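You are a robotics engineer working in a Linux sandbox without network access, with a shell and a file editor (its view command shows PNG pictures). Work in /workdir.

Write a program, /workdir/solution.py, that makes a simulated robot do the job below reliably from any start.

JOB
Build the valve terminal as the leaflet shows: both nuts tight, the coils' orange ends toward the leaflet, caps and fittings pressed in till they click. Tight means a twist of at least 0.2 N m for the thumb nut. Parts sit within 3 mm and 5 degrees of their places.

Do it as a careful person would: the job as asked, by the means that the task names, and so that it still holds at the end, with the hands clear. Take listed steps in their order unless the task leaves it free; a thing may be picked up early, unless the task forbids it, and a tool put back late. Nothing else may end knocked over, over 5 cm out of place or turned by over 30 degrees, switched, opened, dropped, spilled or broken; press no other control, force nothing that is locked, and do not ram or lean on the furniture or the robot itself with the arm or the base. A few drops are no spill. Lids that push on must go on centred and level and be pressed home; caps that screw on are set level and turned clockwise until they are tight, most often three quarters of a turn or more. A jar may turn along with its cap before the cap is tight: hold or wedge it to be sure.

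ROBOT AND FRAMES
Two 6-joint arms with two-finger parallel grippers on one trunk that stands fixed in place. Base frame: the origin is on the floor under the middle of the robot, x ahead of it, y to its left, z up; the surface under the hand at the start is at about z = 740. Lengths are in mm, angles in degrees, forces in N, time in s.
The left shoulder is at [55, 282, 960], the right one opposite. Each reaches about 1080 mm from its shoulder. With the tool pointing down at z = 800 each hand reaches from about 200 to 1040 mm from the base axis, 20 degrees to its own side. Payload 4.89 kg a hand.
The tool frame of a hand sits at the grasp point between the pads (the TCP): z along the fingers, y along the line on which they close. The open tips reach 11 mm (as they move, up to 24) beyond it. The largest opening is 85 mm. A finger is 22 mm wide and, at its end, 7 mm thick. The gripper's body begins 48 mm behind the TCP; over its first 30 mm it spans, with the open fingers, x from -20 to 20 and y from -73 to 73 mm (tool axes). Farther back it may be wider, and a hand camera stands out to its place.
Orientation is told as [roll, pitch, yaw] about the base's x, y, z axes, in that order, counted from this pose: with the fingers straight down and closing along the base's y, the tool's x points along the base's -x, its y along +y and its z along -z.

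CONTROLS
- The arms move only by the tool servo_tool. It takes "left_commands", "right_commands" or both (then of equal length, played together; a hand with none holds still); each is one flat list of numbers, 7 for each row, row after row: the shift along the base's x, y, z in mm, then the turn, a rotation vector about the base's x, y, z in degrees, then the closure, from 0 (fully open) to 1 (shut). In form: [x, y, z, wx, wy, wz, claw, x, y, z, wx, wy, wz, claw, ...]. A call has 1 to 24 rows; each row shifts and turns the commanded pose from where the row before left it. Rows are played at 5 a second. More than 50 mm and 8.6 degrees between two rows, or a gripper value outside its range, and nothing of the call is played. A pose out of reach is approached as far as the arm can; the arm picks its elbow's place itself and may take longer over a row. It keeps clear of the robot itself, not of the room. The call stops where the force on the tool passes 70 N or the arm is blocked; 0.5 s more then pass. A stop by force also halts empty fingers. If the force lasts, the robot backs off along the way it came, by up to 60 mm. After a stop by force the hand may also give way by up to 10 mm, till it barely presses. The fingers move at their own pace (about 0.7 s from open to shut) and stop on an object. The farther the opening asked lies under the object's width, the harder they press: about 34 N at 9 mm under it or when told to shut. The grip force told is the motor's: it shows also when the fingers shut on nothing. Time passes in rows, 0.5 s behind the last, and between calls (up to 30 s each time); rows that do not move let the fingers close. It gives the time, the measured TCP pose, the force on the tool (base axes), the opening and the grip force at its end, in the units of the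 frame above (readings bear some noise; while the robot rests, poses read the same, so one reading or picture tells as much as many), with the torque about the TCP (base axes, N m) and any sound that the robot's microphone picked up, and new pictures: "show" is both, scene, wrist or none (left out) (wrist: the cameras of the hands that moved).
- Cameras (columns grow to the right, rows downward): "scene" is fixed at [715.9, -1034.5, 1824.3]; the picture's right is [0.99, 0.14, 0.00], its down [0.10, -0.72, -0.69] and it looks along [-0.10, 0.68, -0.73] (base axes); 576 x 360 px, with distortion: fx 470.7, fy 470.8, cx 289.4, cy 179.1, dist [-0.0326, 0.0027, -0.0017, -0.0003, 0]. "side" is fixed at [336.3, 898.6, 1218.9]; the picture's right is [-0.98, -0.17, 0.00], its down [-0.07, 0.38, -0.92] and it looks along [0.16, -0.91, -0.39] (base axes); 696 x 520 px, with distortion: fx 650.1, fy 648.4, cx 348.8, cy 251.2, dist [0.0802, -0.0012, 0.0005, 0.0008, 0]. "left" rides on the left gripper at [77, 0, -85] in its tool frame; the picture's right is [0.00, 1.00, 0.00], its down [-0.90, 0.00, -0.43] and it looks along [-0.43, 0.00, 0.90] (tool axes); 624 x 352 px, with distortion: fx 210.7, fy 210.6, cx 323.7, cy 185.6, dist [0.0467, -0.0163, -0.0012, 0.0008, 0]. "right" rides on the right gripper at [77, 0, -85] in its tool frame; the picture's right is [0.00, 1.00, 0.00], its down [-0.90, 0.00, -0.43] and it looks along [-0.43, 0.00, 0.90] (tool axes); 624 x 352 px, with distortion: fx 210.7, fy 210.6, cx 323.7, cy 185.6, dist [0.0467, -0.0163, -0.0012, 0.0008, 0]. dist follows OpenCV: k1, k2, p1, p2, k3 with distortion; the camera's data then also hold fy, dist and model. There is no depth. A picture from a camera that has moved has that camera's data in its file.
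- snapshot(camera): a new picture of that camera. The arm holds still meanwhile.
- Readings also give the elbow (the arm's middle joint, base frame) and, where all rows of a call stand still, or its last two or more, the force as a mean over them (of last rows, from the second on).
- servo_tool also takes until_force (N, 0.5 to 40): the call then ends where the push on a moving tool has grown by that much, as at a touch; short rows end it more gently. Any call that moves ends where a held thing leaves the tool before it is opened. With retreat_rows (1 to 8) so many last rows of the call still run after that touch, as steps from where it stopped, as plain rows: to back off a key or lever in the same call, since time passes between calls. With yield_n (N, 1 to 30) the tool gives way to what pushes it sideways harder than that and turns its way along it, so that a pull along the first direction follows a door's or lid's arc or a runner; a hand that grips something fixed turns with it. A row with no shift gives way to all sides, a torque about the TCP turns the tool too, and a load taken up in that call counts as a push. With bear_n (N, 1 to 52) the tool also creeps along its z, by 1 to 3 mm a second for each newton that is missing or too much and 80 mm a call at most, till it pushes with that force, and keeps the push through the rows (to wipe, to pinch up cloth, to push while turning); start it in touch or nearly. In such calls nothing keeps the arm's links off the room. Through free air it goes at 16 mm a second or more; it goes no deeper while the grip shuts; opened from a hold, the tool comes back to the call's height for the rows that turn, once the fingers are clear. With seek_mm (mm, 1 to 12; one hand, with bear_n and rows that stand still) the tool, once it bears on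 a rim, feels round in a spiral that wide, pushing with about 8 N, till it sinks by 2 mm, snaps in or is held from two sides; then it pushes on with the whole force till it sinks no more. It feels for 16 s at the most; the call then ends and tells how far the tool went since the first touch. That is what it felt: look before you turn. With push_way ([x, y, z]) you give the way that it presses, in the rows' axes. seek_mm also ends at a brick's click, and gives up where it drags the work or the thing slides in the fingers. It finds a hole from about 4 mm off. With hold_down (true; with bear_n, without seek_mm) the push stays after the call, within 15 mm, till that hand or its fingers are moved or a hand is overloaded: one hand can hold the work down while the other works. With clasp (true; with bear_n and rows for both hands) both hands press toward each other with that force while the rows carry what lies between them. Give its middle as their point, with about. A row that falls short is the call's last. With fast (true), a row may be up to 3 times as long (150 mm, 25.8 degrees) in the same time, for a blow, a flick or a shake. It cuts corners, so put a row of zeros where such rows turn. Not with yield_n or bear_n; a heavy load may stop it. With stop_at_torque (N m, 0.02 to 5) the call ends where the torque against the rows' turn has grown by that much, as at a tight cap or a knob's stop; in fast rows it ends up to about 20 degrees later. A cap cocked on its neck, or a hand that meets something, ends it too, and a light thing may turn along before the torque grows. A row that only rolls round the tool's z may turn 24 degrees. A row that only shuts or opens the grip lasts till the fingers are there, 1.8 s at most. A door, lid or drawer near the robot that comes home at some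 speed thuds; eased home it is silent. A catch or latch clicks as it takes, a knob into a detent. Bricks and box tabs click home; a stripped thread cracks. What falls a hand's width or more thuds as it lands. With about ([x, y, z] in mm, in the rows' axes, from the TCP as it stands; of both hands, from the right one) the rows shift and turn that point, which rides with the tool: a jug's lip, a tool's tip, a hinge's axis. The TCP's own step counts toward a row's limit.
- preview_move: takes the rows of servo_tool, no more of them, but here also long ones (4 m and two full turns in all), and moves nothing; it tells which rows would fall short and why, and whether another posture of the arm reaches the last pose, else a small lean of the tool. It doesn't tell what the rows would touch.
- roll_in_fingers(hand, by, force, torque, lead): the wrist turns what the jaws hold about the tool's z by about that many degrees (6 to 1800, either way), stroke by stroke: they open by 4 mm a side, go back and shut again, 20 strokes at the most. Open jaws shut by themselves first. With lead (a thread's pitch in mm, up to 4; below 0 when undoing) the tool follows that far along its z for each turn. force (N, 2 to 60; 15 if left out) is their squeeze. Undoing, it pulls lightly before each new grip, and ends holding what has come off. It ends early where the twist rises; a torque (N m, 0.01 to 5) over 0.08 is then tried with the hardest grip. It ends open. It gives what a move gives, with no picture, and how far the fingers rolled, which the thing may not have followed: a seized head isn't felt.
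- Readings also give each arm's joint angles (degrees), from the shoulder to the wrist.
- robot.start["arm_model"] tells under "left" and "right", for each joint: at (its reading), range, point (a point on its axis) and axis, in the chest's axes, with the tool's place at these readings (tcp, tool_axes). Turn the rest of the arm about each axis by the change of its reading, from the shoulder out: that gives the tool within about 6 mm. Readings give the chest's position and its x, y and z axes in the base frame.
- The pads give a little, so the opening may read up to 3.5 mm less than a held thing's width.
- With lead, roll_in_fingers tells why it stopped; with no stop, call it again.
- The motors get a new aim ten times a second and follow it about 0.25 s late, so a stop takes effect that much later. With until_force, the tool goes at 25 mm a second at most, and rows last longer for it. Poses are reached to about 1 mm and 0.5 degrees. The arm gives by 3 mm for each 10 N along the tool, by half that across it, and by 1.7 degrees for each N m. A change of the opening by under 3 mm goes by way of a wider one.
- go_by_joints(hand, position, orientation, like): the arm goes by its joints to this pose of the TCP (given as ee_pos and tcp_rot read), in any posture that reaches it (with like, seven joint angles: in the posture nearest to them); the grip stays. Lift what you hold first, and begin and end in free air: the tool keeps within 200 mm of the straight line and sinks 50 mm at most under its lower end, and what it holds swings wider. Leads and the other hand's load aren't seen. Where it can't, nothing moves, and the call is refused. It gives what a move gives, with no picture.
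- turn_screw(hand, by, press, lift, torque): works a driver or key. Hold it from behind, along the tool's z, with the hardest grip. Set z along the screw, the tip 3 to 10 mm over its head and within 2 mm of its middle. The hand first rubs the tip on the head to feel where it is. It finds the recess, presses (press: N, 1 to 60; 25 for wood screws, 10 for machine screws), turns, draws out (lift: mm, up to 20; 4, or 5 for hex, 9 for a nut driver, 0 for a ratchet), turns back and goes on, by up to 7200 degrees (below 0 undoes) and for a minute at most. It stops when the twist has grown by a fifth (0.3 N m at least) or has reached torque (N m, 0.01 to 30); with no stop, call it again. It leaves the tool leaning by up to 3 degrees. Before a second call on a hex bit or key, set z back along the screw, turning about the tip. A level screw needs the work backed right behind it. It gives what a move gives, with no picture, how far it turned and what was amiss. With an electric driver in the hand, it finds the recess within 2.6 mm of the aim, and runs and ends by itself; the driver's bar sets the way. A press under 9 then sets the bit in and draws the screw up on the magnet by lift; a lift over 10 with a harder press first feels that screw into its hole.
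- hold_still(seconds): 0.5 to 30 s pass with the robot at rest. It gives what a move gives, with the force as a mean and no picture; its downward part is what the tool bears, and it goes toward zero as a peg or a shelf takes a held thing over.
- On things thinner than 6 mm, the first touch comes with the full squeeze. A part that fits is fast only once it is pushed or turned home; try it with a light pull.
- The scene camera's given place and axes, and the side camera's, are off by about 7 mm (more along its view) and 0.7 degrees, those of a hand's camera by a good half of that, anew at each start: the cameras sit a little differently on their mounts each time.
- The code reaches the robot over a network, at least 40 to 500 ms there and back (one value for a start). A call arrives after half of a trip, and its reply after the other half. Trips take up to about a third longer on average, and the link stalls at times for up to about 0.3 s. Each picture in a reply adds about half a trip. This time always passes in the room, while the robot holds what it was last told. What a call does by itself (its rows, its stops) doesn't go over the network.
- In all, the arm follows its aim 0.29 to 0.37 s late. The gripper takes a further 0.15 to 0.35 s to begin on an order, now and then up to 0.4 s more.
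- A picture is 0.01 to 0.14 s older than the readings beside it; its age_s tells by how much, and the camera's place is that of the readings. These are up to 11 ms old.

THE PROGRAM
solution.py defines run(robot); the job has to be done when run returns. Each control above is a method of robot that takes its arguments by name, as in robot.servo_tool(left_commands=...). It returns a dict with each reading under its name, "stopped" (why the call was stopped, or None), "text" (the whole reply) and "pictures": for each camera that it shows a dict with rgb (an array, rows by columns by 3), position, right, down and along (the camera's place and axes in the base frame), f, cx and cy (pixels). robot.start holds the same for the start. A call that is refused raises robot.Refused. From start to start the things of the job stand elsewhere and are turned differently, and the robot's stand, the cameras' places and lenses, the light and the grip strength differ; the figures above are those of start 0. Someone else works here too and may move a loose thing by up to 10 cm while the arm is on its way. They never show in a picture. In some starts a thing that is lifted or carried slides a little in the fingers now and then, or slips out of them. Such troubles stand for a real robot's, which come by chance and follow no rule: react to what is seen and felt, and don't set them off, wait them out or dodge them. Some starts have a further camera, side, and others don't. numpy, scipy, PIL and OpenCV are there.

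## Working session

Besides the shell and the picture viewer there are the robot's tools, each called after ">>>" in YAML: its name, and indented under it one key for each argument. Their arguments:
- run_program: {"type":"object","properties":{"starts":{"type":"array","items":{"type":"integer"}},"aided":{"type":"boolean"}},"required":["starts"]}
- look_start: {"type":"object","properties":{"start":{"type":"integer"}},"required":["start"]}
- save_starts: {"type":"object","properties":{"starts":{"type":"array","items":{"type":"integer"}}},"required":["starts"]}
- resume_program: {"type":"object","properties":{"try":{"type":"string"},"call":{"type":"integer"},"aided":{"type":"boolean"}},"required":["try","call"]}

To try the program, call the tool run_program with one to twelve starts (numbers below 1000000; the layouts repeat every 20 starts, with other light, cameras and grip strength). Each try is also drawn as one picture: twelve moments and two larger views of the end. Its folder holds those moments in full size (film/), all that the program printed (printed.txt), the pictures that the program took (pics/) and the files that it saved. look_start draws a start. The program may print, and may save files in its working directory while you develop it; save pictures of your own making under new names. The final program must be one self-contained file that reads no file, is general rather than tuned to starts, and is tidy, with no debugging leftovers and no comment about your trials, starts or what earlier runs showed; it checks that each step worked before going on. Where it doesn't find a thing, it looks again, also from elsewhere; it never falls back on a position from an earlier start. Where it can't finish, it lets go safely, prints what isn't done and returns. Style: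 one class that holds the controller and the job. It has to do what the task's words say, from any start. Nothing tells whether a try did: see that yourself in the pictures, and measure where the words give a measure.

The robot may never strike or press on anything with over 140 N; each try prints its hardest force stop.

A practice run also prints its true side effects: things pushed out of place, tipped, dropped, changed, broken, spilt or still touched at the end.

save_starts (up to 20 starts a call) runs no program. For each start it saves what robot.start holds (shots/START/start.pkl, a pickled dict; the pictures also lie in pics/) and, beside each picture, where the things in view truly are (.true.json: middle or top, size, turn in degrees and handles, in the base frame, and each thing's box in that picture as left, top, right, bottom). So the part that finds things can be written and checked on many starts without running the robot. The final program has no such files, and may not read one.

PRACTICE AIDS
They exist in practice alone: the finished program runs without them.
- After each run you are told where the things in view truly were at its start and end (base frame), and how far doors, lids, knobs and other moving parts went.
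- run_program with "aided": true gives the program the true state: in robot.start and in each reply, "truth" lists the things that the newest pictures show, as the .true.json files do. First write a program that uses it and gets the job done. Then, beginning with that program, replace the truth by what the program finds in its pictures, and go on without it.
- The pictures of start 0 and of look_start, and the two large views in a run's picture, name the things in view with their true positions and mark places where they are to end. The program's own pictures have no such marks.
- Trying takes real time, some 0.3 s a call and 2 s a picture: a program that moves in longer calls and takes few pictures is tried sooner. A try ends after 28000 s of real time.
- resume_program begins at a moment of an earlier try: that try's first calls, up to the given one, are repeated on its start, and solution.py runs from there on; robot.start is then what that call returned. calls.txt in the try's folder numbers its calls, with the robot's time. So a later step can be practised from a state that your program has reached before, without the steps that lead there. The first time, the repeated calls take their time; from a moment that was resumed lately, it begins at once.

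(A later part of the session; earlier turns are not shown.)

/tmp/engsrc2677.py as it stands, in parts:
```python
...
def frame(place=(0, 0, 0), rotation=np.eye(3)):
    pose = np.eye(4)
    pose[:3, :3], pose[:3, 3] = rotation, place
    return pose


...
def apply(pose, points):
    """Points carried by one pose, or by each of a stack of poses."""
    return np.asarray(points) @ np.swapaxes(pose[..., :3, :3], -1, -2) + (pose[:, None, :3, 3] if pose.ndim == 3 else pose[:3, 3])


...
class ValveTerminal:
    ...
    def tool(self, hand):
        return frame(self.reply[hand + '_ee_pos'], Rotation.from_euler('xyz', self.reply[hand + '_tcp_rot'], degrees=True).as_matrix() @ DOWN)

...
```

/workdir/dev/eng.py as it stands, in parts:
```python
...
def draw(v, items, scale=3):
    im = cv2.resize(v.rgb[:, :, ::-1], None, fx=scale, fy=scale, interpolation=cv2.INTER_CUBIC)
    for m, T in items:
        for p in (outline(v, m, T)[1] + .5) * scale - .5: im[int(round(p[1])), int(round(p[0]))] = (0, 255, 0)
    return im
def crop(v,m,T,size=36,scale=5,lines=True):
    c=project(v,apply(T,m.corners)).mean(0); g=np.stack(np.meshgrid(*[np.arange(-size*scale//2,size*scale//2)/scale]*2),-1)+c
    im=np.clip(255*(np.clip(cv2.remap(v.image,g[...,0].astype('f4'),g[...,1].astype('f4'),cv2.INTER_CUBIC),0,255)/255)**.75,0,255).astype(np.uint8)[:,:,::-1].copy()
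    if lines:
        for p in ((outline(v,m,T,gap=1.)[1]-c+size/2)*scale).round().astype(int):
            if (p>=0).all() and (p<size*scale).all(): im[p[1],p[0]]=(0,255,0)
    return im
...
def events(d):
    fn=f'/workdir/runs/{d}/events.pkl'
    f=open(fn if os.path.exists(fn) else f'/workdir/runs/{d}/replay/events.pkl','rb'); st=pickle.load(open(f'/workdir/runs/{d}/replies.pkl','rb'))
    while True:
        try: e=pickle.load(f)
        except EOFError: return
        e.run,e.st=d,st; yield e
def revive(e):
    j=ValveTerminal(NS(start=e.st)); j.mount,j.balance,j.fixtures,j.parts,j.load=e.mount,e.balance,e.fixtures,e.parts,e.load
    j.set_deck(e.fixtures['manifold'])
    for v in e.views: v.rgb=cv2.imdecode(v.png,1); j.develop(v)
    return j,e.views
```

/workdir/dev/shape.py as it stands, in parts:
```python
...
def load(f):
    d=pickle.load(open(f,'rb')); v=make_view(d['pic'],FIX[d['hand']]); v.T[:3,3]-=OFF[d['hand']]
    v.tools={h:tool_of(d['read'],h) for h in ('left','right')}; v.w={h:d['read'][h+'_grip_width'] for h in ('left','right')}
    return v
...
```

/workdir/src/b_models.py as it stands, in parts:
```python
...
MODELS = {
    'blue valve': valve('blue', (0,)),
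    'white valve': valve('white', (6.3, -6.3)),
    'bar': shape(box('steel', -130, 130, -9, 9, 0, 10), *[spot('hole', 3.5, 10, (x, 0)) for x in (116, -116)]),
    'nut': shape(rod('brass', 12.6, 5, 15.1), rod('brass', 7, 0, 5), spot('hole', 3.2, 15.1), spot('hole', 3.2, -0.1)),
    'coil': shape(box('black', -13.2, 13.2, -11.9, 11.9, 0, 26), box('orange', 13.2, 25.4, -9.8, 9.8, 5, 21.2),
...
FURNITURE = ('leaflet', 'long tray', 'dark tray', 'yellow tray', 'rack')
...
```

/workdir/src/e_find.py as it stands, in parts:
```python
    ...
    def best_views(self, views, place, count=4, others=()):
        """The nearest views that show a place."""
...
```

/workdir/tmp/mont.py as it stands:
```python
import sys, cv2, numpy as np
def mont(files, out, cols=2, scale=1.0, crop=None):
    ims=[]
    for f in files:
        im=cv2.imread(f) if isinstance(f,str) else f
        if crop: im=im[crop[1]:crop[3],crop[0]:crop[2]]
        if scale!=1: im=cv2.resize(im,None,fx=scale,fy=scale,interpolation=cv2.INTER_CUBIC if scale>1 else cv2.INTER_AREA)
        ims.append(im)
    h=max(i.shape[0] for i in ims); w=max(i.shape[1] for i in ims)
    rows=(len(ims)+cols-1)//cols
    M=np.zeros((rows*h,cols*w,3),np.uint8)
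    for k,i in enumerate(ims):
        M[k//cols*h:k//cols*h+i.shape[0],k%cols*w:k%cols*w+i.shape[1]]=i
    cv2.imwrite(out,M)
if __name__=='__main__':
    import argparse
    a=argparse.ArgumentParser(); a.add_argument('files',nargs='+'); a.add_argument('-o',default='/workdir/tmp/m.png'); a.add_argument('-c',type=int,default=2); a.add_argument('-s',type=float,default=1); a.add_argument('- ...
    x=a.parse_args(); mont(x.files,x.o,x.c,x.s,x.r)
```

```bash
cd /workdir && sed -n '/#146 /,/#190 /p' runs/013_start11/log.txt | cut -c1-330 | sed -e "s/the force on the tool changed by as much as was asked.*//" ; cat > dev/t14.py <<'E'
exec(open('dev/eng.py').read())
ims=[]
for e in events('013_start11'):
    if e.tag in('confirm',) and e.n==146 and e.args[0].kind=='nut':
        j,V=revive(e); ims+= [crop(V[0],MODELS['nut'],e.args[0].pose,50,5,False),crop(V[0],MODELS['nut'],e.args[0].pose,50,5)]
    if e.tag=='check_grip' and e.load.part.kind=='nut' and e.n in (126,153,162,173,594,678):
        j,V=revive(e); P=V[0].tool@e.load.grip; ims+=[crop(V[0],MODELS['nut'],P,83,3,False)[:250,:250],crop(V[0],MODELS['nut'],P,83,3)]
    if e.n>700: break
ims=[cv2.resize(i,(250,250)) for i in ims]
while len(ims)%6: ims.append(ims[0]*0)
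cv2.imwrite('tmp/a.png',np.vstack([np.hstack(ims[i:i+6]) for i in range(0,len(ims),6)]))
E
python3 dev/t14.py
```

```text
    #146 613s r servo 19 {'show': 'wrist'} [863.3, -32.2, 838.0] [0.1, 0.2, 81.4] F [0.2, -0.1, 0.3] w 38.2 
[146 792] confirm nut 0.74 0.66 [-0.2  0.3 -0. ]
    #147 617s r servo 13 {'until_force': 5} [863.2, -29.5, 789.0] [-0.3, -0.1, 80.5] F [0.2, -0.1, 0.0] w 38.2 
    #148 618s r servo 2  [863.2, -31.2, 788.7] [-0.2, -0.2, 80.5] F [0.4, 0.1, 0.9] w 38.2 
    #149 620s r servo 4 {'until_force': 5} [864.4, -30.9, 774.8] [0.4, 0.3, 80.5] F [-0.4, -0.4, 1.0] w 38.2 
    #150 621s r servo 2  [863.1, -31.1, 773.7] [-0.2, -0.2, 80.5] F [-0.4, 0.5, 0.5] w 38.2 
    #151 622s r servo 1  [863.1, -31.2, 773.9] [-0.2, -0.2, 80.5] F [0.5, 0.4, 0.9] w 26.5 
[151 796] gripped nut 26.5 25.4
    #152 624s r servo 5 {'until_force': 20} [863.3, -31.2, 794.2] [0.1, -0.1, 80.5] F [-0.3, 0.1, -1.7] w 26.5 
    #153 629s r servo 17 {'show': 'wrist'} [635.2, -126.8, 856.9] [0.1, 0.0, 15.1] F [-0.8, 0.2, 0.5] w 26.1 
[153 803] in hand nut (0.59, 0.49, array([0.4, 0.2, 0. ]), -0.1) (0.71, 0.64, array([0.2, 0.2, 0.2]), -3.2)
    #154 630s r servo 2  [636.5, -126.4, 853.7] [-0.1, 2.4, 15.1] F [-1.1, -0.5, 0.9] w 26.1 
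    #155 631s r servo 2  [636.8, -125.6, 852.6] [-0.3, 3.3, 14.6] F [-1.5, -1.1, 0.9] w 26.1 
    #156 633s r servo 2  [636.8, -125.9, 851.5] [0.0, 3.4, 15.1] F [-0.6, -1.1, 0.1] w 26.1 
    #157 634s r servo 7 {'until_force': 4} [636.8, -125.9, 850.4] [0.0, 3.3, 15.1] F [-0.3, -0.8, -0.1] w 26.1 ["stopped in row 3 (right hand): 
[157 808] lowered nut 18.4 
    #158 651s r servo 4 {'bear_n': 10, 'push_way': [0, 0, -1], 'seek_mm': 2.5} [636.0, -128.1, 849.9] [-0.2, 3.2, 15.5] F [-1.0, -0.5, 7.0] w 26.1 ['the right tool went since the first touch: [-0.7, -2.6, -0.6]']
[158 825] sought nut 17.9 
    #159 668s r servo 4 {'bear_n': 10, 'push_way': [0, 0, -1], 'seek_mm': 2.5} [635.6, -131.0, 849.6] [0.1, 3.4, 16.2] F [-1.9, -0.7, 6.5] w 26.1 ['the right tool went since the first touch: [-0.5, -2.8, -0.4]']
[159 841] sought nut 17.6 
    #160 685s r servo 4 {'bear_n': 10, 'push_way': [0, 0, -1], 'seek_mm': 2.5} [634.6, -133.5, 849.4] [0.1, 3.3, 14.3] F [0.8, -0.3, 5.9] w 26.1 ['the right tool went since the first touch: [-1.0, -2.6, -0.4]']
[160 856] sought nut 17.4 
    #161 687s r servo 3  [634.1, -133.4, 853.2] [-0.1, 3.3, 15.3] F [-0.1, 0.1, -2.2] w 26.1 
    #162 689s r servo 5 {'show': 'wrist'} [637.0, -124.8, 856.3] [0.3, 3.1, 14.8] F [0.6, 0.6, -1.4] w 26.1 
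[162 859] in hand nut (0.18, 0.34, array([-0.1,  0. , -0. ]), -0.0) (0.25, 0.4, array([ 1. ,  0.1, -0.7]), -8.3)
    #163 691s r servo 5  [640.5, -125.2, 857.2] [-0.1, 11.7, 14.8] F [-0.1, -0.3, -2.3] w 26.1 
    #164 692s r servo 2  [640.3, -125.7, 852.0] [0.1, 11.3, 15.3] F [-1.8, -0.8, 1.4] w 26.1 
    #165 694s r servo 2  [639.7, -124.5, 851.4] [0.1, 11.3, 15.2] F [-0.3, -1.6, 0.9] w 26.1 
    #166 695s r servo 2  [639.8, -125.1, 850.9] [0.0, 11.9, 14.8] F [-2.2, 0.8, 0.8] w 26.1 
    #167 696s r servo 2  [640.3, -124.6, 851.1] [-0.4, 11.4, 14.7] F [0.0, 0.4, -0.7] w 26.1 
    #168 697s r servo 8 {'until_force': 4} [640.3, -124.5, 850.2] [-0.2, 11.3, 14.8] F [-0.6, -0.1, -0.2] w 26.1 ["stopped in row 3 (right hand): 
[168 867] lowered nut 19.5 
    #169 708s r servo 4 {'bear_n': 10, 'push_way': [0, 0, -1], 'seek_mm': 3.5} [638.0, -120.2, 844.7] [1.0, 11.6, 15.0] F [-0.9, 1.0, 1.5] w 26.1 ['the right tool went since the first touch: [-2.6, 4.5, -5.5]', 'stopped in row 4 (right hand): it sank and bears again, or is held from two sides; the commanded pose is now the measu
[169 876] sought nut 14.0 
    #170 722s r servo 4 {'bear_n': 10, 'push_way': [0, 0, -1], 'seek_mm': 3.5} [636.0, -117.6, 839.7] [3.8, 10.7, 18.6] F [-1.7, 1.3, -1.2] w 26.1 ['the right tool went since the first touch: [-1.8, 2.5, -4.8]', 'stopped in row 4 (right hand): it sank and bears again, or is held from two sides; the commanded pose is now the meas
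[170 891] sought nut 9.0 
    #171 730s r servo 4 {'bear_n': 10, 'push_way': [0, 0, -1], 'seek_mm': 3.5} [635.4, -118.2, 839.4] [4.2, 10.4, 18.7] F [-1.6, 2.2, 0.2] w 26.1 ['the right tool went since the first touch: [-1.6, -0.4, -0.6]', 'stopped in row 4 (right hand): it sank and bears again, or is held from two sides; the commanded pose is now the meas
[171 898] sought nut 8.7 
    #172 732s r servo 4  [635.0, -118.3, 855.2] [4.1, 10.4, 18.7] F [0.4, -0.4, -2.0] w 26.1 
    #173 734s r servo 5 {'show': 'wrist'} [640.6, -125.6, 856.0] [0.2, 11.6, 15.2] F [-0.1, -0.4, -1.6] w 26.1 
[173 901] in hand nut (0.46, 0.32, array([0.2, 0. , 0. ]), 0.0) (0.64, 0.58, array([ 2. , -0. , -1.6]), -16.5)
    #174 738s r servo 16  [635.6, -114.2, 851.1] [-0.4, 28.1, 89.4] F [0.6, -0.3, -2.0] w 26.1 
    #175 739s r servo 2  [635.4, -114.3, 847.3] [0.0, 28.0, 90.1] F [-0.2, 0.8, 0.8] w 26.1 
    #176 741s r servo 2  [635.3, -114.6, 847.2] [0.0, 28.0, 90.0] F [-0.2, -1.0, 2.2] w 26.1 
    #177 742s r servo 2  [635.3, -114.6, 847.2] [0.0, 28.1, 90.1] F [-0.3, 0.3, 3.6] w 26.1 
    #178 743s r servo 2  [635.6, -114.5, 847.1] [0.2, 28.3, 90.1] F [-1.6, 0.5, 5.5] w 26.1 
    #179 744s r servo 8 {'until_force': 4} [635.5, -114.6, 847.1] [0.0, 28.2, 90.0] F [-0.5, -0.2, 1.4] w 26.1 ["stopped in row 3 (right hand): 
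[179 909] lowered nut 21.0 
    #180 760s r servo 4 {'bear_n': 10, 'push_way': [0, 0, -1], 'seek_mm': 4.5} [630.1, -115.2, 841.0] [-0.4, 28.7, 89.8] F [-0.4, -0.5, 0.4] w 26.1 ['the right tool went since the first touch: [-6.0, -0.6, -6.0]', 'stopped in row 4 (right hand): it sank and bears again, or is held from two sides; the commanded pose is now the me
[180 922] sought nut 15.0 
    #181 768s r servo 4 {'bear_n': 10, 'push_way': [0, 0, -1], 'seek_mm': 4.5} [626.1, -113.5, 835.4] [-0.9, 29.3, 87.5] F [-0.1, 0.9, 0.3] w 26.4 ['the right tool went since the first touch: [-3.9, 1.6, -5.6]', 'stopped in row 4 (right hand): it sank and bears again, or is held from two sides; the commanded pose is now the meas
[181 928] sought nut 9.5 
    #182 783s r servo 4 {'bear_n': 10, 'push_way': [0, 0, -1], 'seek_mm': 4.5} [616.9, -102.2, 829.5] [-4.2, 31.7, 86.3] F [-0.5, 0.0, 0.3] w 26.4 ['the right tool went since the first touch: [-9.2, 11.3, -5.9]', 'stopped in row 4 (right hand): it sank and bears again, or is held from two sides; the commanded pose is now the mea
[182 942] sought nut 4.1 
    #183 785s r servo 1  [616.2, -102.2, 829.7] [-4.0, 31.7, 86.4] F [-2.1, -0.8, 0.7] w 34.2 
    #184 787s r servo 3  [617.1, -102.0, 849.2] [-4.2, 31.7, 86.3] F [0.2, 1.3, 0.0] w 33.7 
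    #185 788s r servo 5 {'show': 'wrist'} [616.5, -103.0, 890.7] [-4.2, 31.7, 86.3] F [0.9, 0.2, 0.2] w 33.7 
[185 945] inspect nut [0.01 0.48 0.27]
    #186 793s r servo 15  [635.0, -125.0, 867.7] [0.0, -0.3, 15.0] F [-0.7, -0.3, 0.5] w 9.3 
    #187 794s r servo 2  [635.1, -125.1, 867.7] [0.3, 0.2, 15.0] F [0.1, 1.7, 0.5] w 9.3 
    #188 795s r servo 2  [634.8, -126.1, 868.6] [-0.2, 0.1, 15.0] F [0.4, 0.4, 0.1] w 9.3 
    #189 798s r servo 11 {'until_force': 4} [635.6, -126.3, 842.3] [-0.2, 0.1, 15.0] F [-0.3, 0.1, 0.1] w 9.3 
[189 949] pushed nut -4.4 
    #190 800s r servo 4  [635.2, -125.8, 872.7] [-0.2, 0.1, 15.0] F [0.0, 0.3, 0.0] w 9.3 
```

View /workdir/tmp/a.png

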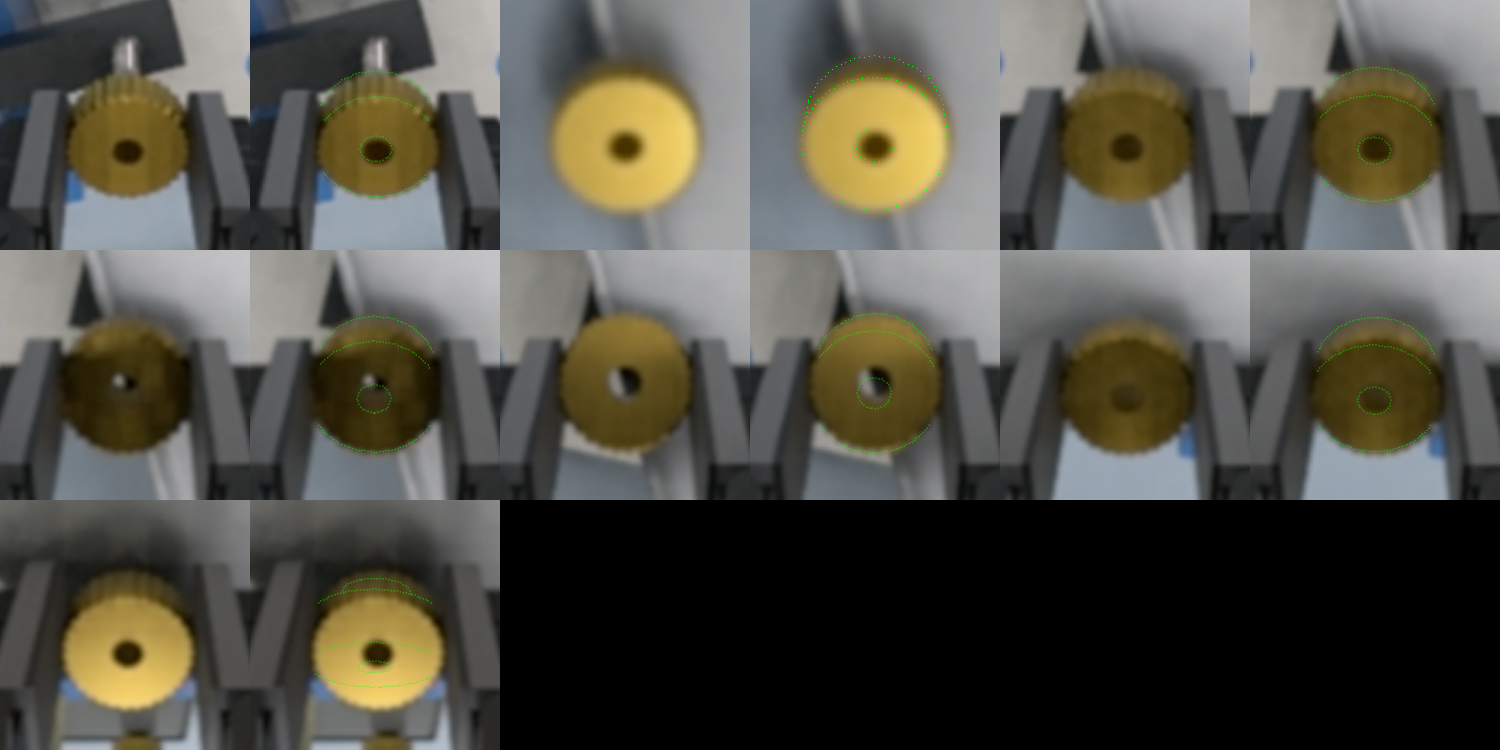

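```bash
cd /workdir && cat > dev/stat.py <<'E'
import sys,re,glob
kind=sys.argv[2]
for d in sorted(glob.glob(f'/workdir/runs/{sys.argv[1]}_start*'),key=lambda d:int(d.split('start')[-1])):
    out=[];cur=None
    for l in open(d+'/log.txt'):
        if l.startswith('    #'): continue
        l=re.sub(r'array\(|\]\)',lambda m:']' if m.group(0)=='])' else '',l); l=re.sub(r' +',' ',l).replace(', ',',').replace('[ ','[').replace(' ]',']').replace(' ,',',')
        m=re.match(r'\[(\d+) \d+\] (in hand|lowered|sought|pressed|pushed|gripped) '+kind+r' (.*)',l)
        if not m: continue
        n,t,r=m.groups(); r=r.strip()
        if t=='gripped': cur=[f'{d.split("start")[-1]}#{n} w{r.split()[0]}']; out.append(cur)
        elif cur is None: continue
        elif t=='in hand':
            a,b=re.findall(r'\((.*?),.*?,(\[.*?\]),(.*?)\)',r); use=float(b[0])>1.2*float(a[0])
            cur.append(f'| k{a[0]} {a[1]} '+('S' if use else 's')+f'{b[0]} {b[1]} {b[2]}')
        else: cur.append(t[0].upper()+r.replace('heard: ',''))
    for c in out: print(' '.join(c)[:int(sys.argv[3]) if len(sys.argv)>3 else 170])
E
python3 dev/stat.py 013 nut | grep -v '^19#[3-9]\|^11#[5-9]'
```

```text
1#121 w26.9 | k0.69 [-0.3,0.,0.] s0.79 [-0.5,0.1,0.3] 2.4 L5.9
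1#151 w26.8 | k0.73 [0.1,0.2,0.] s0.76 [0.,0.2,0.2] 1.8 L6.0
2#147 w26.8 | k0.79 [-0.5,0.2,-0.] s0.86 [-0.6,0.2,0.1] 2.2 L11.9 S5.9
2#177 w26.9 | k0.7 [-1.1,0.1,-0.] s0.78 [-1.4,0.1,0.5] 1.4 L12.8 S6.0
6#160 w26.9 | k0.72 [-0.3,0.2,0.] s0.79 [-1.,0.2,1.] 1.5 L6.0
6#184 w26.6 | k0.72 [-0.3,0.2,0.] s0.77 [-0.3,0.2,0.] 2.7 L5.9
7#124 w26.3 | k0.76 [0.1,-0.,0.] s0.82 [0.2,-0.,-0.1] 2.5 L5.9
7#153 w26.4 | k0.71 [-0.5,0.,0.] s0.77 [-0.4,-0.,-0.1] 2.2 L6.1
8#109 w26.9 | k0.77 [-0.2,0.2,0.] s0.82 [-0.3,0.2,0.1] 1.8 L12.5 S5.9
8#138 w26.8
8#178 w26.5
8#215 w26.3 | k0.73 [0.4,0.2,0.] s0.78 [0.5,0.2,-0.] 2.7 L6.1
9#109 w26.8 | k0.74 [-0.2,0.2,0.] s0.82 [-0.5,0.2,0.5] 2.5 L6.4
9#131 w26.5 | k0.55 [-0.2,0.1,0.] S0.67 [-1.3,0.2,1.7] 0.9 L4.7
11#124 w26.2 | k0.72 [-0.4,0.1,-0.] s0.78 [-0.5,0.2,0.1] 2.6 L12.4 S5.0
11#151 w26.5 | k0.59 [0.4,0.2,0.] S0.71 [0.2,0.2,0.2] -3.2 L18.4 S17.9 S17.6 S17.4 | k0.18 [-0.1,0.,-0.] S0.25 [1.,0.1,-0.7] -8.3 L19.5 S14.0 S9.0 S8.7 | k0.46 [0.2,0.,0.
11#1070 w27.2 | k0.48 [-1.,0.1,-0.] s0.53 [-2.5,0.1,1.8] -2.1 L19.1 S18.4 S18.2 S17.8 | k0.25 [-0.5,0.,-0.] S0.38 [-0.5,0.2,0.] -7.8 L18.2 S18.1 S12.5 S6.3 P-5.2
11#1136 w26.8 | k0.4 [-0.3,-0.,-0.] S0.52 [-0.5,-0.,-0.9] -8.9 L19.4 S17.6 S17.1 S6.0 P-3.8
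11#1349 w27.9
11#1444 w26.5 | k0.54 [-0.7,0.1,-0.] s0.6 [-0.8,0.1,0.1] -4.8 L19.2 S18.1 S17.0 S11.9 | k0.75 [-0.9,0.1,-0.] s0.76 [-0.3,0.2,-0.7] 0.6 L17.1 S11.6 S5.1 P-3.6
12#122 w26.8 | k0.63 [-0.2,0.2,0.] s0.69 [-0.4,0.3,0.4] 2.3 L5.7
12#148 w26.9 | k0.67 [-0.1,0.2,0.] s0.75 [0.1,0.2,-0.3] 2.9 L5.7
13#121 w26.5 | k0.66 [-0.2,0.3,0.] s0.78 [-1.1,0.3,1.2] 1.9 L11.9 S5.4 P-0.1
13#150 w26.7 | k0.57 [0.2,0.2,0.] s0.68 [-0.8,0.3,1.3] 2.3 L6.2
17#300 w26.7 | k0.66 [-0.7,0.2,0.] s0.77 [-2.,0.1,1.4] 2.1 L5.6
17#329 w26.7 | k0.67 [0.2,0.1,0.] s0.76 [0.1,0.1,-0.] 3.5 L6.0
18#182 w26.6
18#227 w26.8 | k0.73 [-0.,0.2,0.] s0.77 [-1.1,0.3,1.8] 0.6 L5.9
18#259 w26.5 | k0.43 [-0.6,-0.,-0.] S0.62 [-0.,-0.,-1.4] -9.5 L12.6 S6.2
19#141 w26.3 | k0.73 [0.,0.1,0.] s0.82 [-0.4,0.1,0.7] 2.3 L6.0
19#271 w26.4
```

```bash
cd /workdir && for k in bar coil; do echo == $k; python3 dev/stat.py 013 $k 130; done
```

```text
== bar
1#105 w18.0 | k0.83 [0.,-0.,0.2] s0.92 [2.3,0.2,2.3] 0.5 L-0.3
2#125 w18.0 | k0.9 [-0.,0.4,0.] s0.91 [0.4,0.4,0.5] -0.1 L11.2 S0.1
6#144 w17.7 | k0.82 [0.,0.4,0.1] s0.84 [0.4,0.4,0.8] 0.3 L22.5 S-0.4
7#107 w18.2 | k0.72 [0.,-0.1,0.1] S0.91 [-1.,-0.,3.1] -0.6 L6.7 S-1.3
8#96 w18.2 | k0.87 [0.,0.3,0.] s0.88 [-1.2,0.3,0.5] -0.4 L7.7 S-0.6
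9#96 w18.1 | k0.89 [0.,0.2,0.] s0.91 [6.3,0.3,0.7] -0.1 L-0.1
11#107 w17.8 | k0.9 [0.,0.2,0.] s0.92 [0.3,0.2,0.2] -0.5 L3.6 S-1.9
12#105 w18.2 | k0.59 [0.7,0.3,0.1] s0.66 [1.,0.3,1.6] -0.3 L8.4 S-0.7
13#105 w17.7 | k0.87 [0.,0.6,0.1] s0.9 [3.2,0.4,2.1] 0.5 L7.6 S-0.2
17#219 w18.0
17#280 w18.0 | k0.81 [0.,0.3,0.1] s0.89 [-0.7,0.2,2.9] 0.3 L7.8 S-0.5 P-0.3
18#153 w17.8 | k0.64 [0.6,-0.1,0.1] S0.8 [5.,0.,1.6] 0.5 L22.3 S21.2 S20.3 S19.4 | k0.67 [0.6,-0.,-0.2] S0.89 [3.3,0.,-2.6] 0.9 L2
19#117 w18.0 | k0.75 [0.,0.1,0.1] s0.78 [-0.5,0.1,0.6] -0.8 L3.8 S-0.7 P-0.3
== coil
1#177 w23.9 | k0.61 [0.2,0.2,0.] s0.62 [0.1,0.2,0.1] 0.5 L-0.1
1#192 w24.3 | k0.67 [-0.1,0.2,0.] s0.71 [-0.3,0.2,0.2] -1.0 L-0.2
1#207 w24.0 | k0.6 [-0.2,0.2,0.] s0.61 [-0.6,0.2,0.5] 0.4 L-0.0
1#223 w39.5 | k0.45 [-0.2,0.3,0.] s0.47 [-0.7,0.3,0.8] 0.2 L-0.3
2#210 w24.1 | k0.64 [-0.1,0.1,-0.] s0.65 [0.1,0.1,-0.3] 0.4 L-0.3
2#229 w38.7 | k0.54 [-0.6,-0.,-0.] s0.55 [-0.6,-0.,-0.1] -0.1 L0.0
2#245 w39.5 | k0.49 [-0.6,-0.,-0.] s0.49 [-0.7,-0.,0.1] 0.3 L0.1
2#261 w24.1 | k0.63 [-0.1,0.2,0.] s0.71 [-0.1,0.2,0.] -1.7 L0.3 P-0.1
6#212 w23.9 | k0.61 [-0.3,0.2,0.] s0.62 [-0.5,0.2,0.3] -0.1 L-0.0
6#227 w24.2 | k0.56 [0.2,0.1,0.1] s0.58 [-0.1,0.2,0.6] -0.7 L0.0
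6#244 w23.6 | k0.58 [-0.2,0.2,0.] s0.62 [-0.8,0.2,0.8] -1.2 L0.1
6#257 w24.0 | k0.58 [-0.,0.2,0.] s0.62 [-0.4,0.2,0.6] -0.8 L-0.2
7#181 w23.8 | k0.64 [-0.4,-0.,0.] s0.67 [-0.6,0.,0.4] -0.8 L0.1
7#197 w23.9 | k0.63 [-0.2,0.1,0.] s0.67 [-0.3,0.1,0.2] -1.2 L-0.2
7#213 w38.8
7#295 w38.7 | k0.43 [-0.3,-0.,-0.] s0.43 [0.1,-0.,-0.6] -0.0 L-0.4
8#241 w23.9 | k0.67 [-0.5,0.2,-0.] s0.68 [-0.4,0.2,-0.1] 0.1 L-0.1
8#258 w23.9 | k0.75 [-0.4,0.2,-0.] s0.76 [-0.4,0.2,-0.1] 1.1 L-0.1
8#277 w24.1 | k0.75 [-0.2,0.2,-0.] s0.76 [-0.1,0.2,-0.1] -0.4 L-0.3
8#291 w38.7 | k0.53 [-0.5,-0.,-0.] s0.53 [-0.2,-0.,-0.5] 0.1 L-0.2
9#159 w23.9 | k0.66 [-0.4,0.2,0.] s0.68 [-0.7,0.2,0.6] -0.8 L0.1
9#171 w23.9 | k0.57 [-0.6,0.2,0.] s0.62 [-0.6,0.2,0.2] -1.1 L0.3
9#185 w39.1 | k0.41 [-0.,-0.1,-0.] s0.41 [0.,-0.1,-0.2] -0.5 L-0.2
9#200 w0.2
9#241 w39.2 | k0.35 [-0.2,-0.,0.] s0.35 [-0.3,0.,0.2] 0.1 L-0.3
12#175 w24.2 | k0.12 [1.6,0.1,0.] S0.69 [-1.2,0.2,4.] 11.5 L34.5 S-1.6
12#189 w24.1 | k0.48 [-0.3,0.2,0.1] s0.55 [-0.6,0.2,0.6] -1.0 L16.5 S-0.5
12#208 w24.2 | k0.56 [-0.1,-0.1,0.1] s0.59 [-0.8,-0.1,0.9] -0.2 L-0.4
12#223 w38.7 | k0.41 [-0.1,0.3,0.] s0.47 [-1.5,0.3,1.7] -0.9 L-0.1 P0.1
13#186 w24.1 | k0.5 [-0.2,0.2,0.] s0.56 [-0.6,0.2,0.7] -1.7 L0.1
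13#206 w24.1 | k0.64 [-1.3,0.1,-0.] s0.66 [-1.5,0.1,0.3] -1.1 L-1.3
13#222 w24.6 | k0.52 [-0.6,0.,0.1] s0.56 [-1.4,0.,0.9] -0.2 L-0.2
13#242 w38.7 | k0.36 [-0.3,0.2,0.] s0.36 [-1.,0.2,1.1] 0.2 L0.0
17#362 w24.1 | k0.52 [0.,0.1,0.1] s0.58 [-0.7,0.1,1.1] -0.7 L-0.2
17#381 w24.0 | k0.52 [-0.1,0.1,0.] s0.6 [-0.8,0.1,1.3] -1.4 L-0.2
17#397 w24.2 | k0.56 [-0.,0.2,0.] s0.66 [-0.9,0.2,1.1] -1.6 L35.3 S-0.1
17#413 w24.4 | k0.55 [-1.,0.1,0.] s0.65 [-2.1,0.1,1.3] 0.3 L35.6 S-0.7
18#294 w24.0 | k0.44 [0.8,0.,0.1] S0.58 [-0.3,0.,1.6] 2.4 L-0.2
18#311 w24.2 | k0.53 [-0.4,0.2,0.] s0.59 [-0.3,0.3,0.1] -0.9 L-0.5
18#325 w24.1 | k0.44 [0.8,0.2,0.1] S0.57 [-0.5,0.3,1.9] 1.3 L32.8 S-0.7
18#343 w23.9 | k0.56 [-0.4,0.,-0.] s0.6 [-0.3,0.,-0.1] -1.1 L-0.4
```

```bash
cd /workdir && grep '#126 \|#125 \|#127 \|#128 ' runs/013_start11/log.txt | cut -c1-150; cat > dev/t14.py <<'E'
exec(open('dev/eng.py').read())
ims=[]
for e in events('013_start11'):
    if e.tag=='check_grip' and e.load.part.kind=='nut' and e.n in (126,153) or e.tag=='inspect' and e.n in (185,144):
        j,V=revive(e); v=V[0]
        im=draw(v,[(MODELS['posts'],j.deck),(MODELS['bar'],j.parts[4].pose)],3); im0=draw(v,[],3)
        im=np.clip(255*(im/255)**.7,0,255).astype(np.uint8)
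        ims.append(im[200:900,560:1360]); print(e.tag,e.n,v.tool[:3,3])
    if e.n>200: break
cv2.imwrite('tmp/a.png',np.vstack([np.hstack(ims[i:i+2]) for i in range(0,len(ims),2)]))
E
python3 dev/t14.py
```

```text
    #125 367s l servo 5 {'until_force': 20} [830.6, 146.0, 794.1] [0.0, -0.1, -0.5] F [0.3, -0.8, -0.2] w 26.2 
    #126 370s l servo 10 {'show': 'wrist'} [636.8, 105.4, 856.6] [0.1, 0.2, -15.1] F [-0.3, -0.9, -0.8] w 26.2 
    #127 372s l servo 2  [634.7, 106.3, 853.8] [-0.2, -0.2, -15.1] F [-0.5, 0.0, 0.4] w 26.2 
    #128 373s l servo 2  [634.8, 105.9, 852.6] [-0.2, -0.1, -15.1] F [0.1, -1.2, -0.2] w 26.2 
check_grip 126 [636.8 105.4 856.6]
inspect 144 [634.9 106.2 893.5]
check_grip 153 [ 635.2 -126.8  856.9]
inspect 185 [ 616.5 -103.   890.7]
```

View /workdir/tmp/a.png

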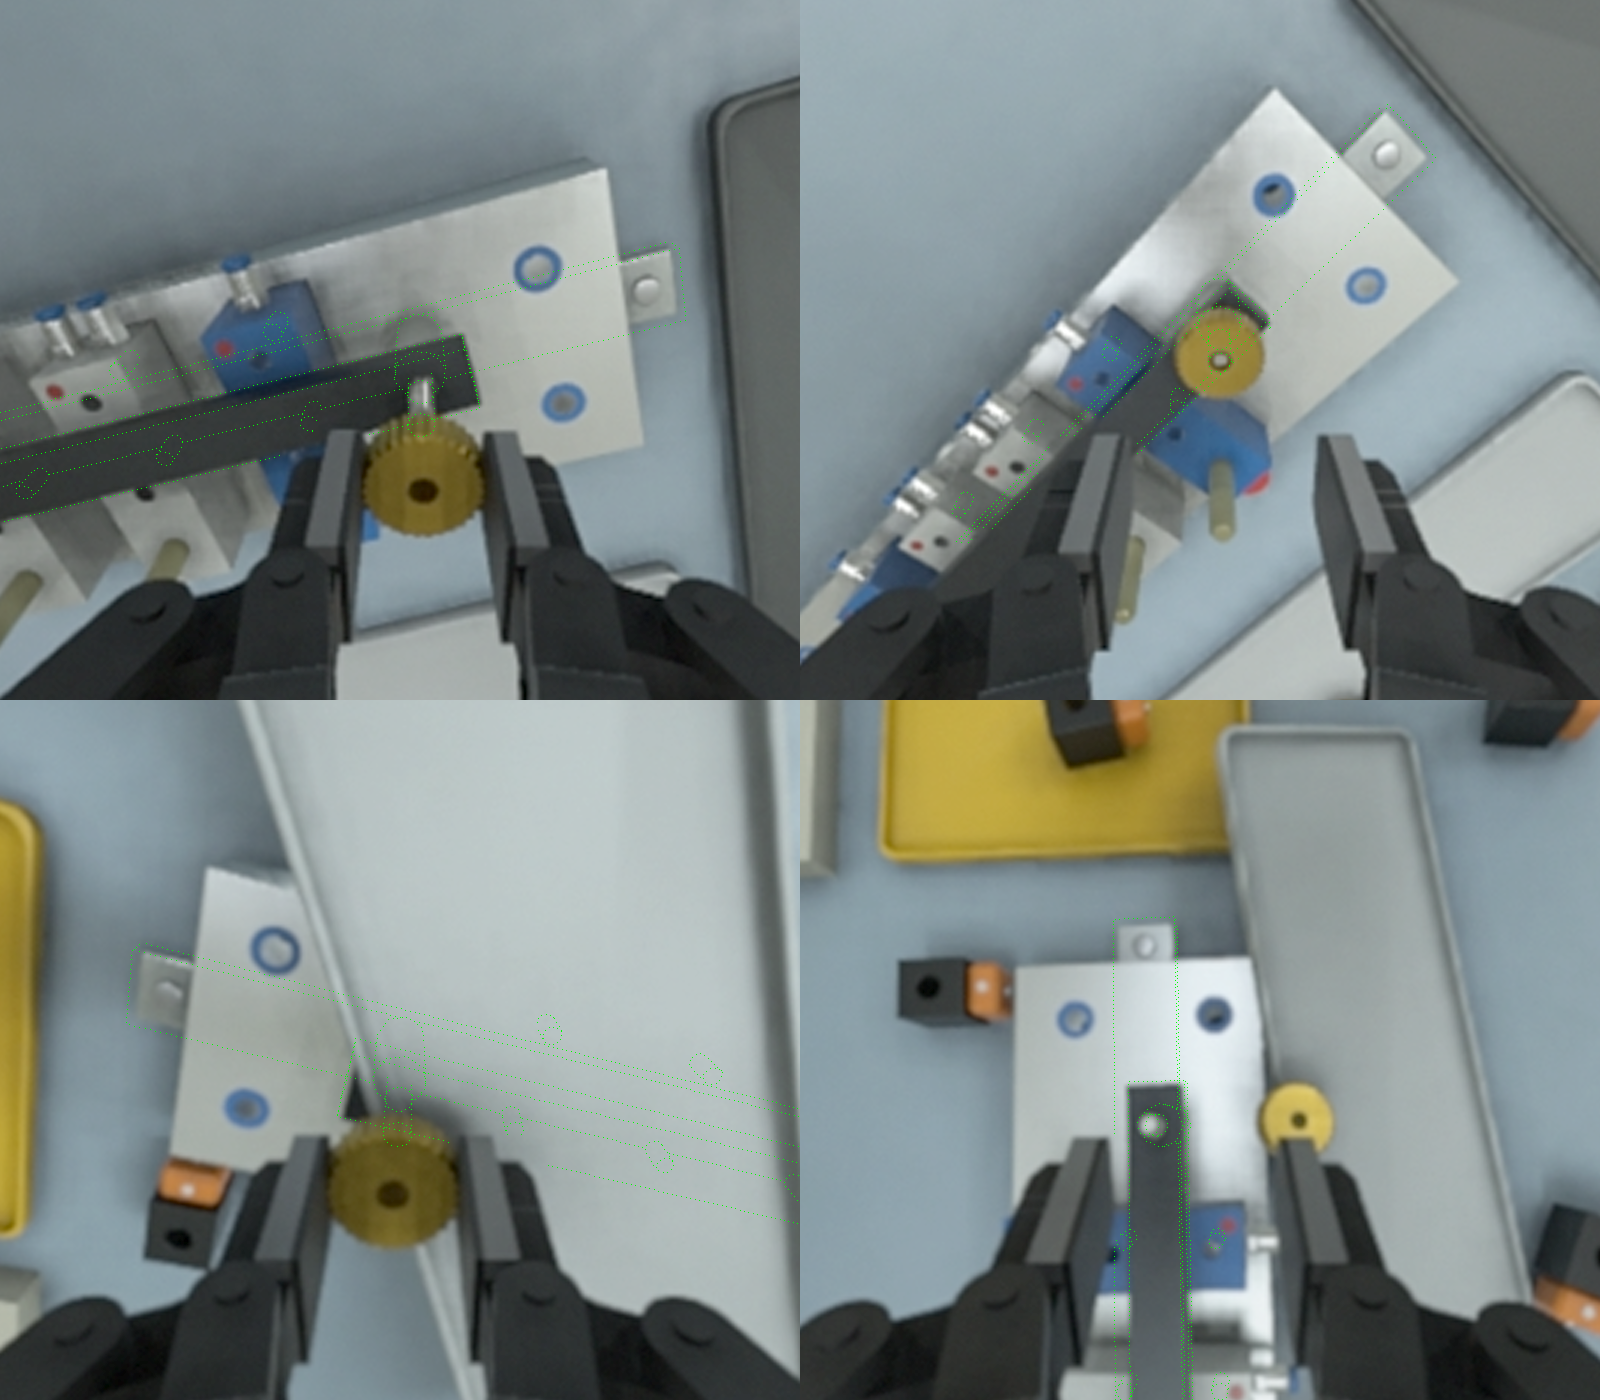

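```bash
cd /workdir && cat > dev/t14.py <<'E'
exec(open('dev/eng.py').read())
rows=[]
for s in (11,17,18,19,2):
    e=next(e for e in events(f'013_start{s}') if e.tag=='find_parts')
    j,V=revive(e)
    tr=json.load(open(glob.glob(f'shots/{s}/pics/*scene.true.json')[0]))
    tr=tr if isinstance(tr,list) else tr['things']
    for t in tr:
        if 'nut' in t['name'] or 'coil' in t['name'] and 'cap' not in t['name']:
            c=np.array(t['centre']); 
            for name in FURNITURE[1:4]:
                p=apply(inv(j.fixtures[name]),c); half=MODELS[name].corners.max(0)[:2]
                d=(abs(p[:2])-half).max()
                if -18<d<14:
                    print(s,t['name'],c,t['foot_top_z'],name,p,round(d,1))
                    if 'nut' in t['name']:
                        vs=j.best_views(V,c,6); rows.append(np.hstack([crop(v,MODELS['nut'],frame(c-[0,0,7.5]),50,5,False) for v in vs]))
cv2.imwrite('tmp/a.png',np.vstack(rows))
E
python3 dev/t14.py
```

```text
11 thumb nut [864. -32. 752.] [745.0, 760.0] long tray [-31.36 -40.79  12.42] -1.2
17 thumb nut [732. -84. 752.] [743.0, 760.0] long tray [20.63 29.9  12.45] -12.1
18 thumb nut [713. 238. 749.] [737.0, 760.0] long tray [-198.5   -13.72    9.44] 13.5
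19 thumb nut [ 797. -303.  749.] [736.0, 763.0] long tray [192.88  19.54   9.27] 7.9
```

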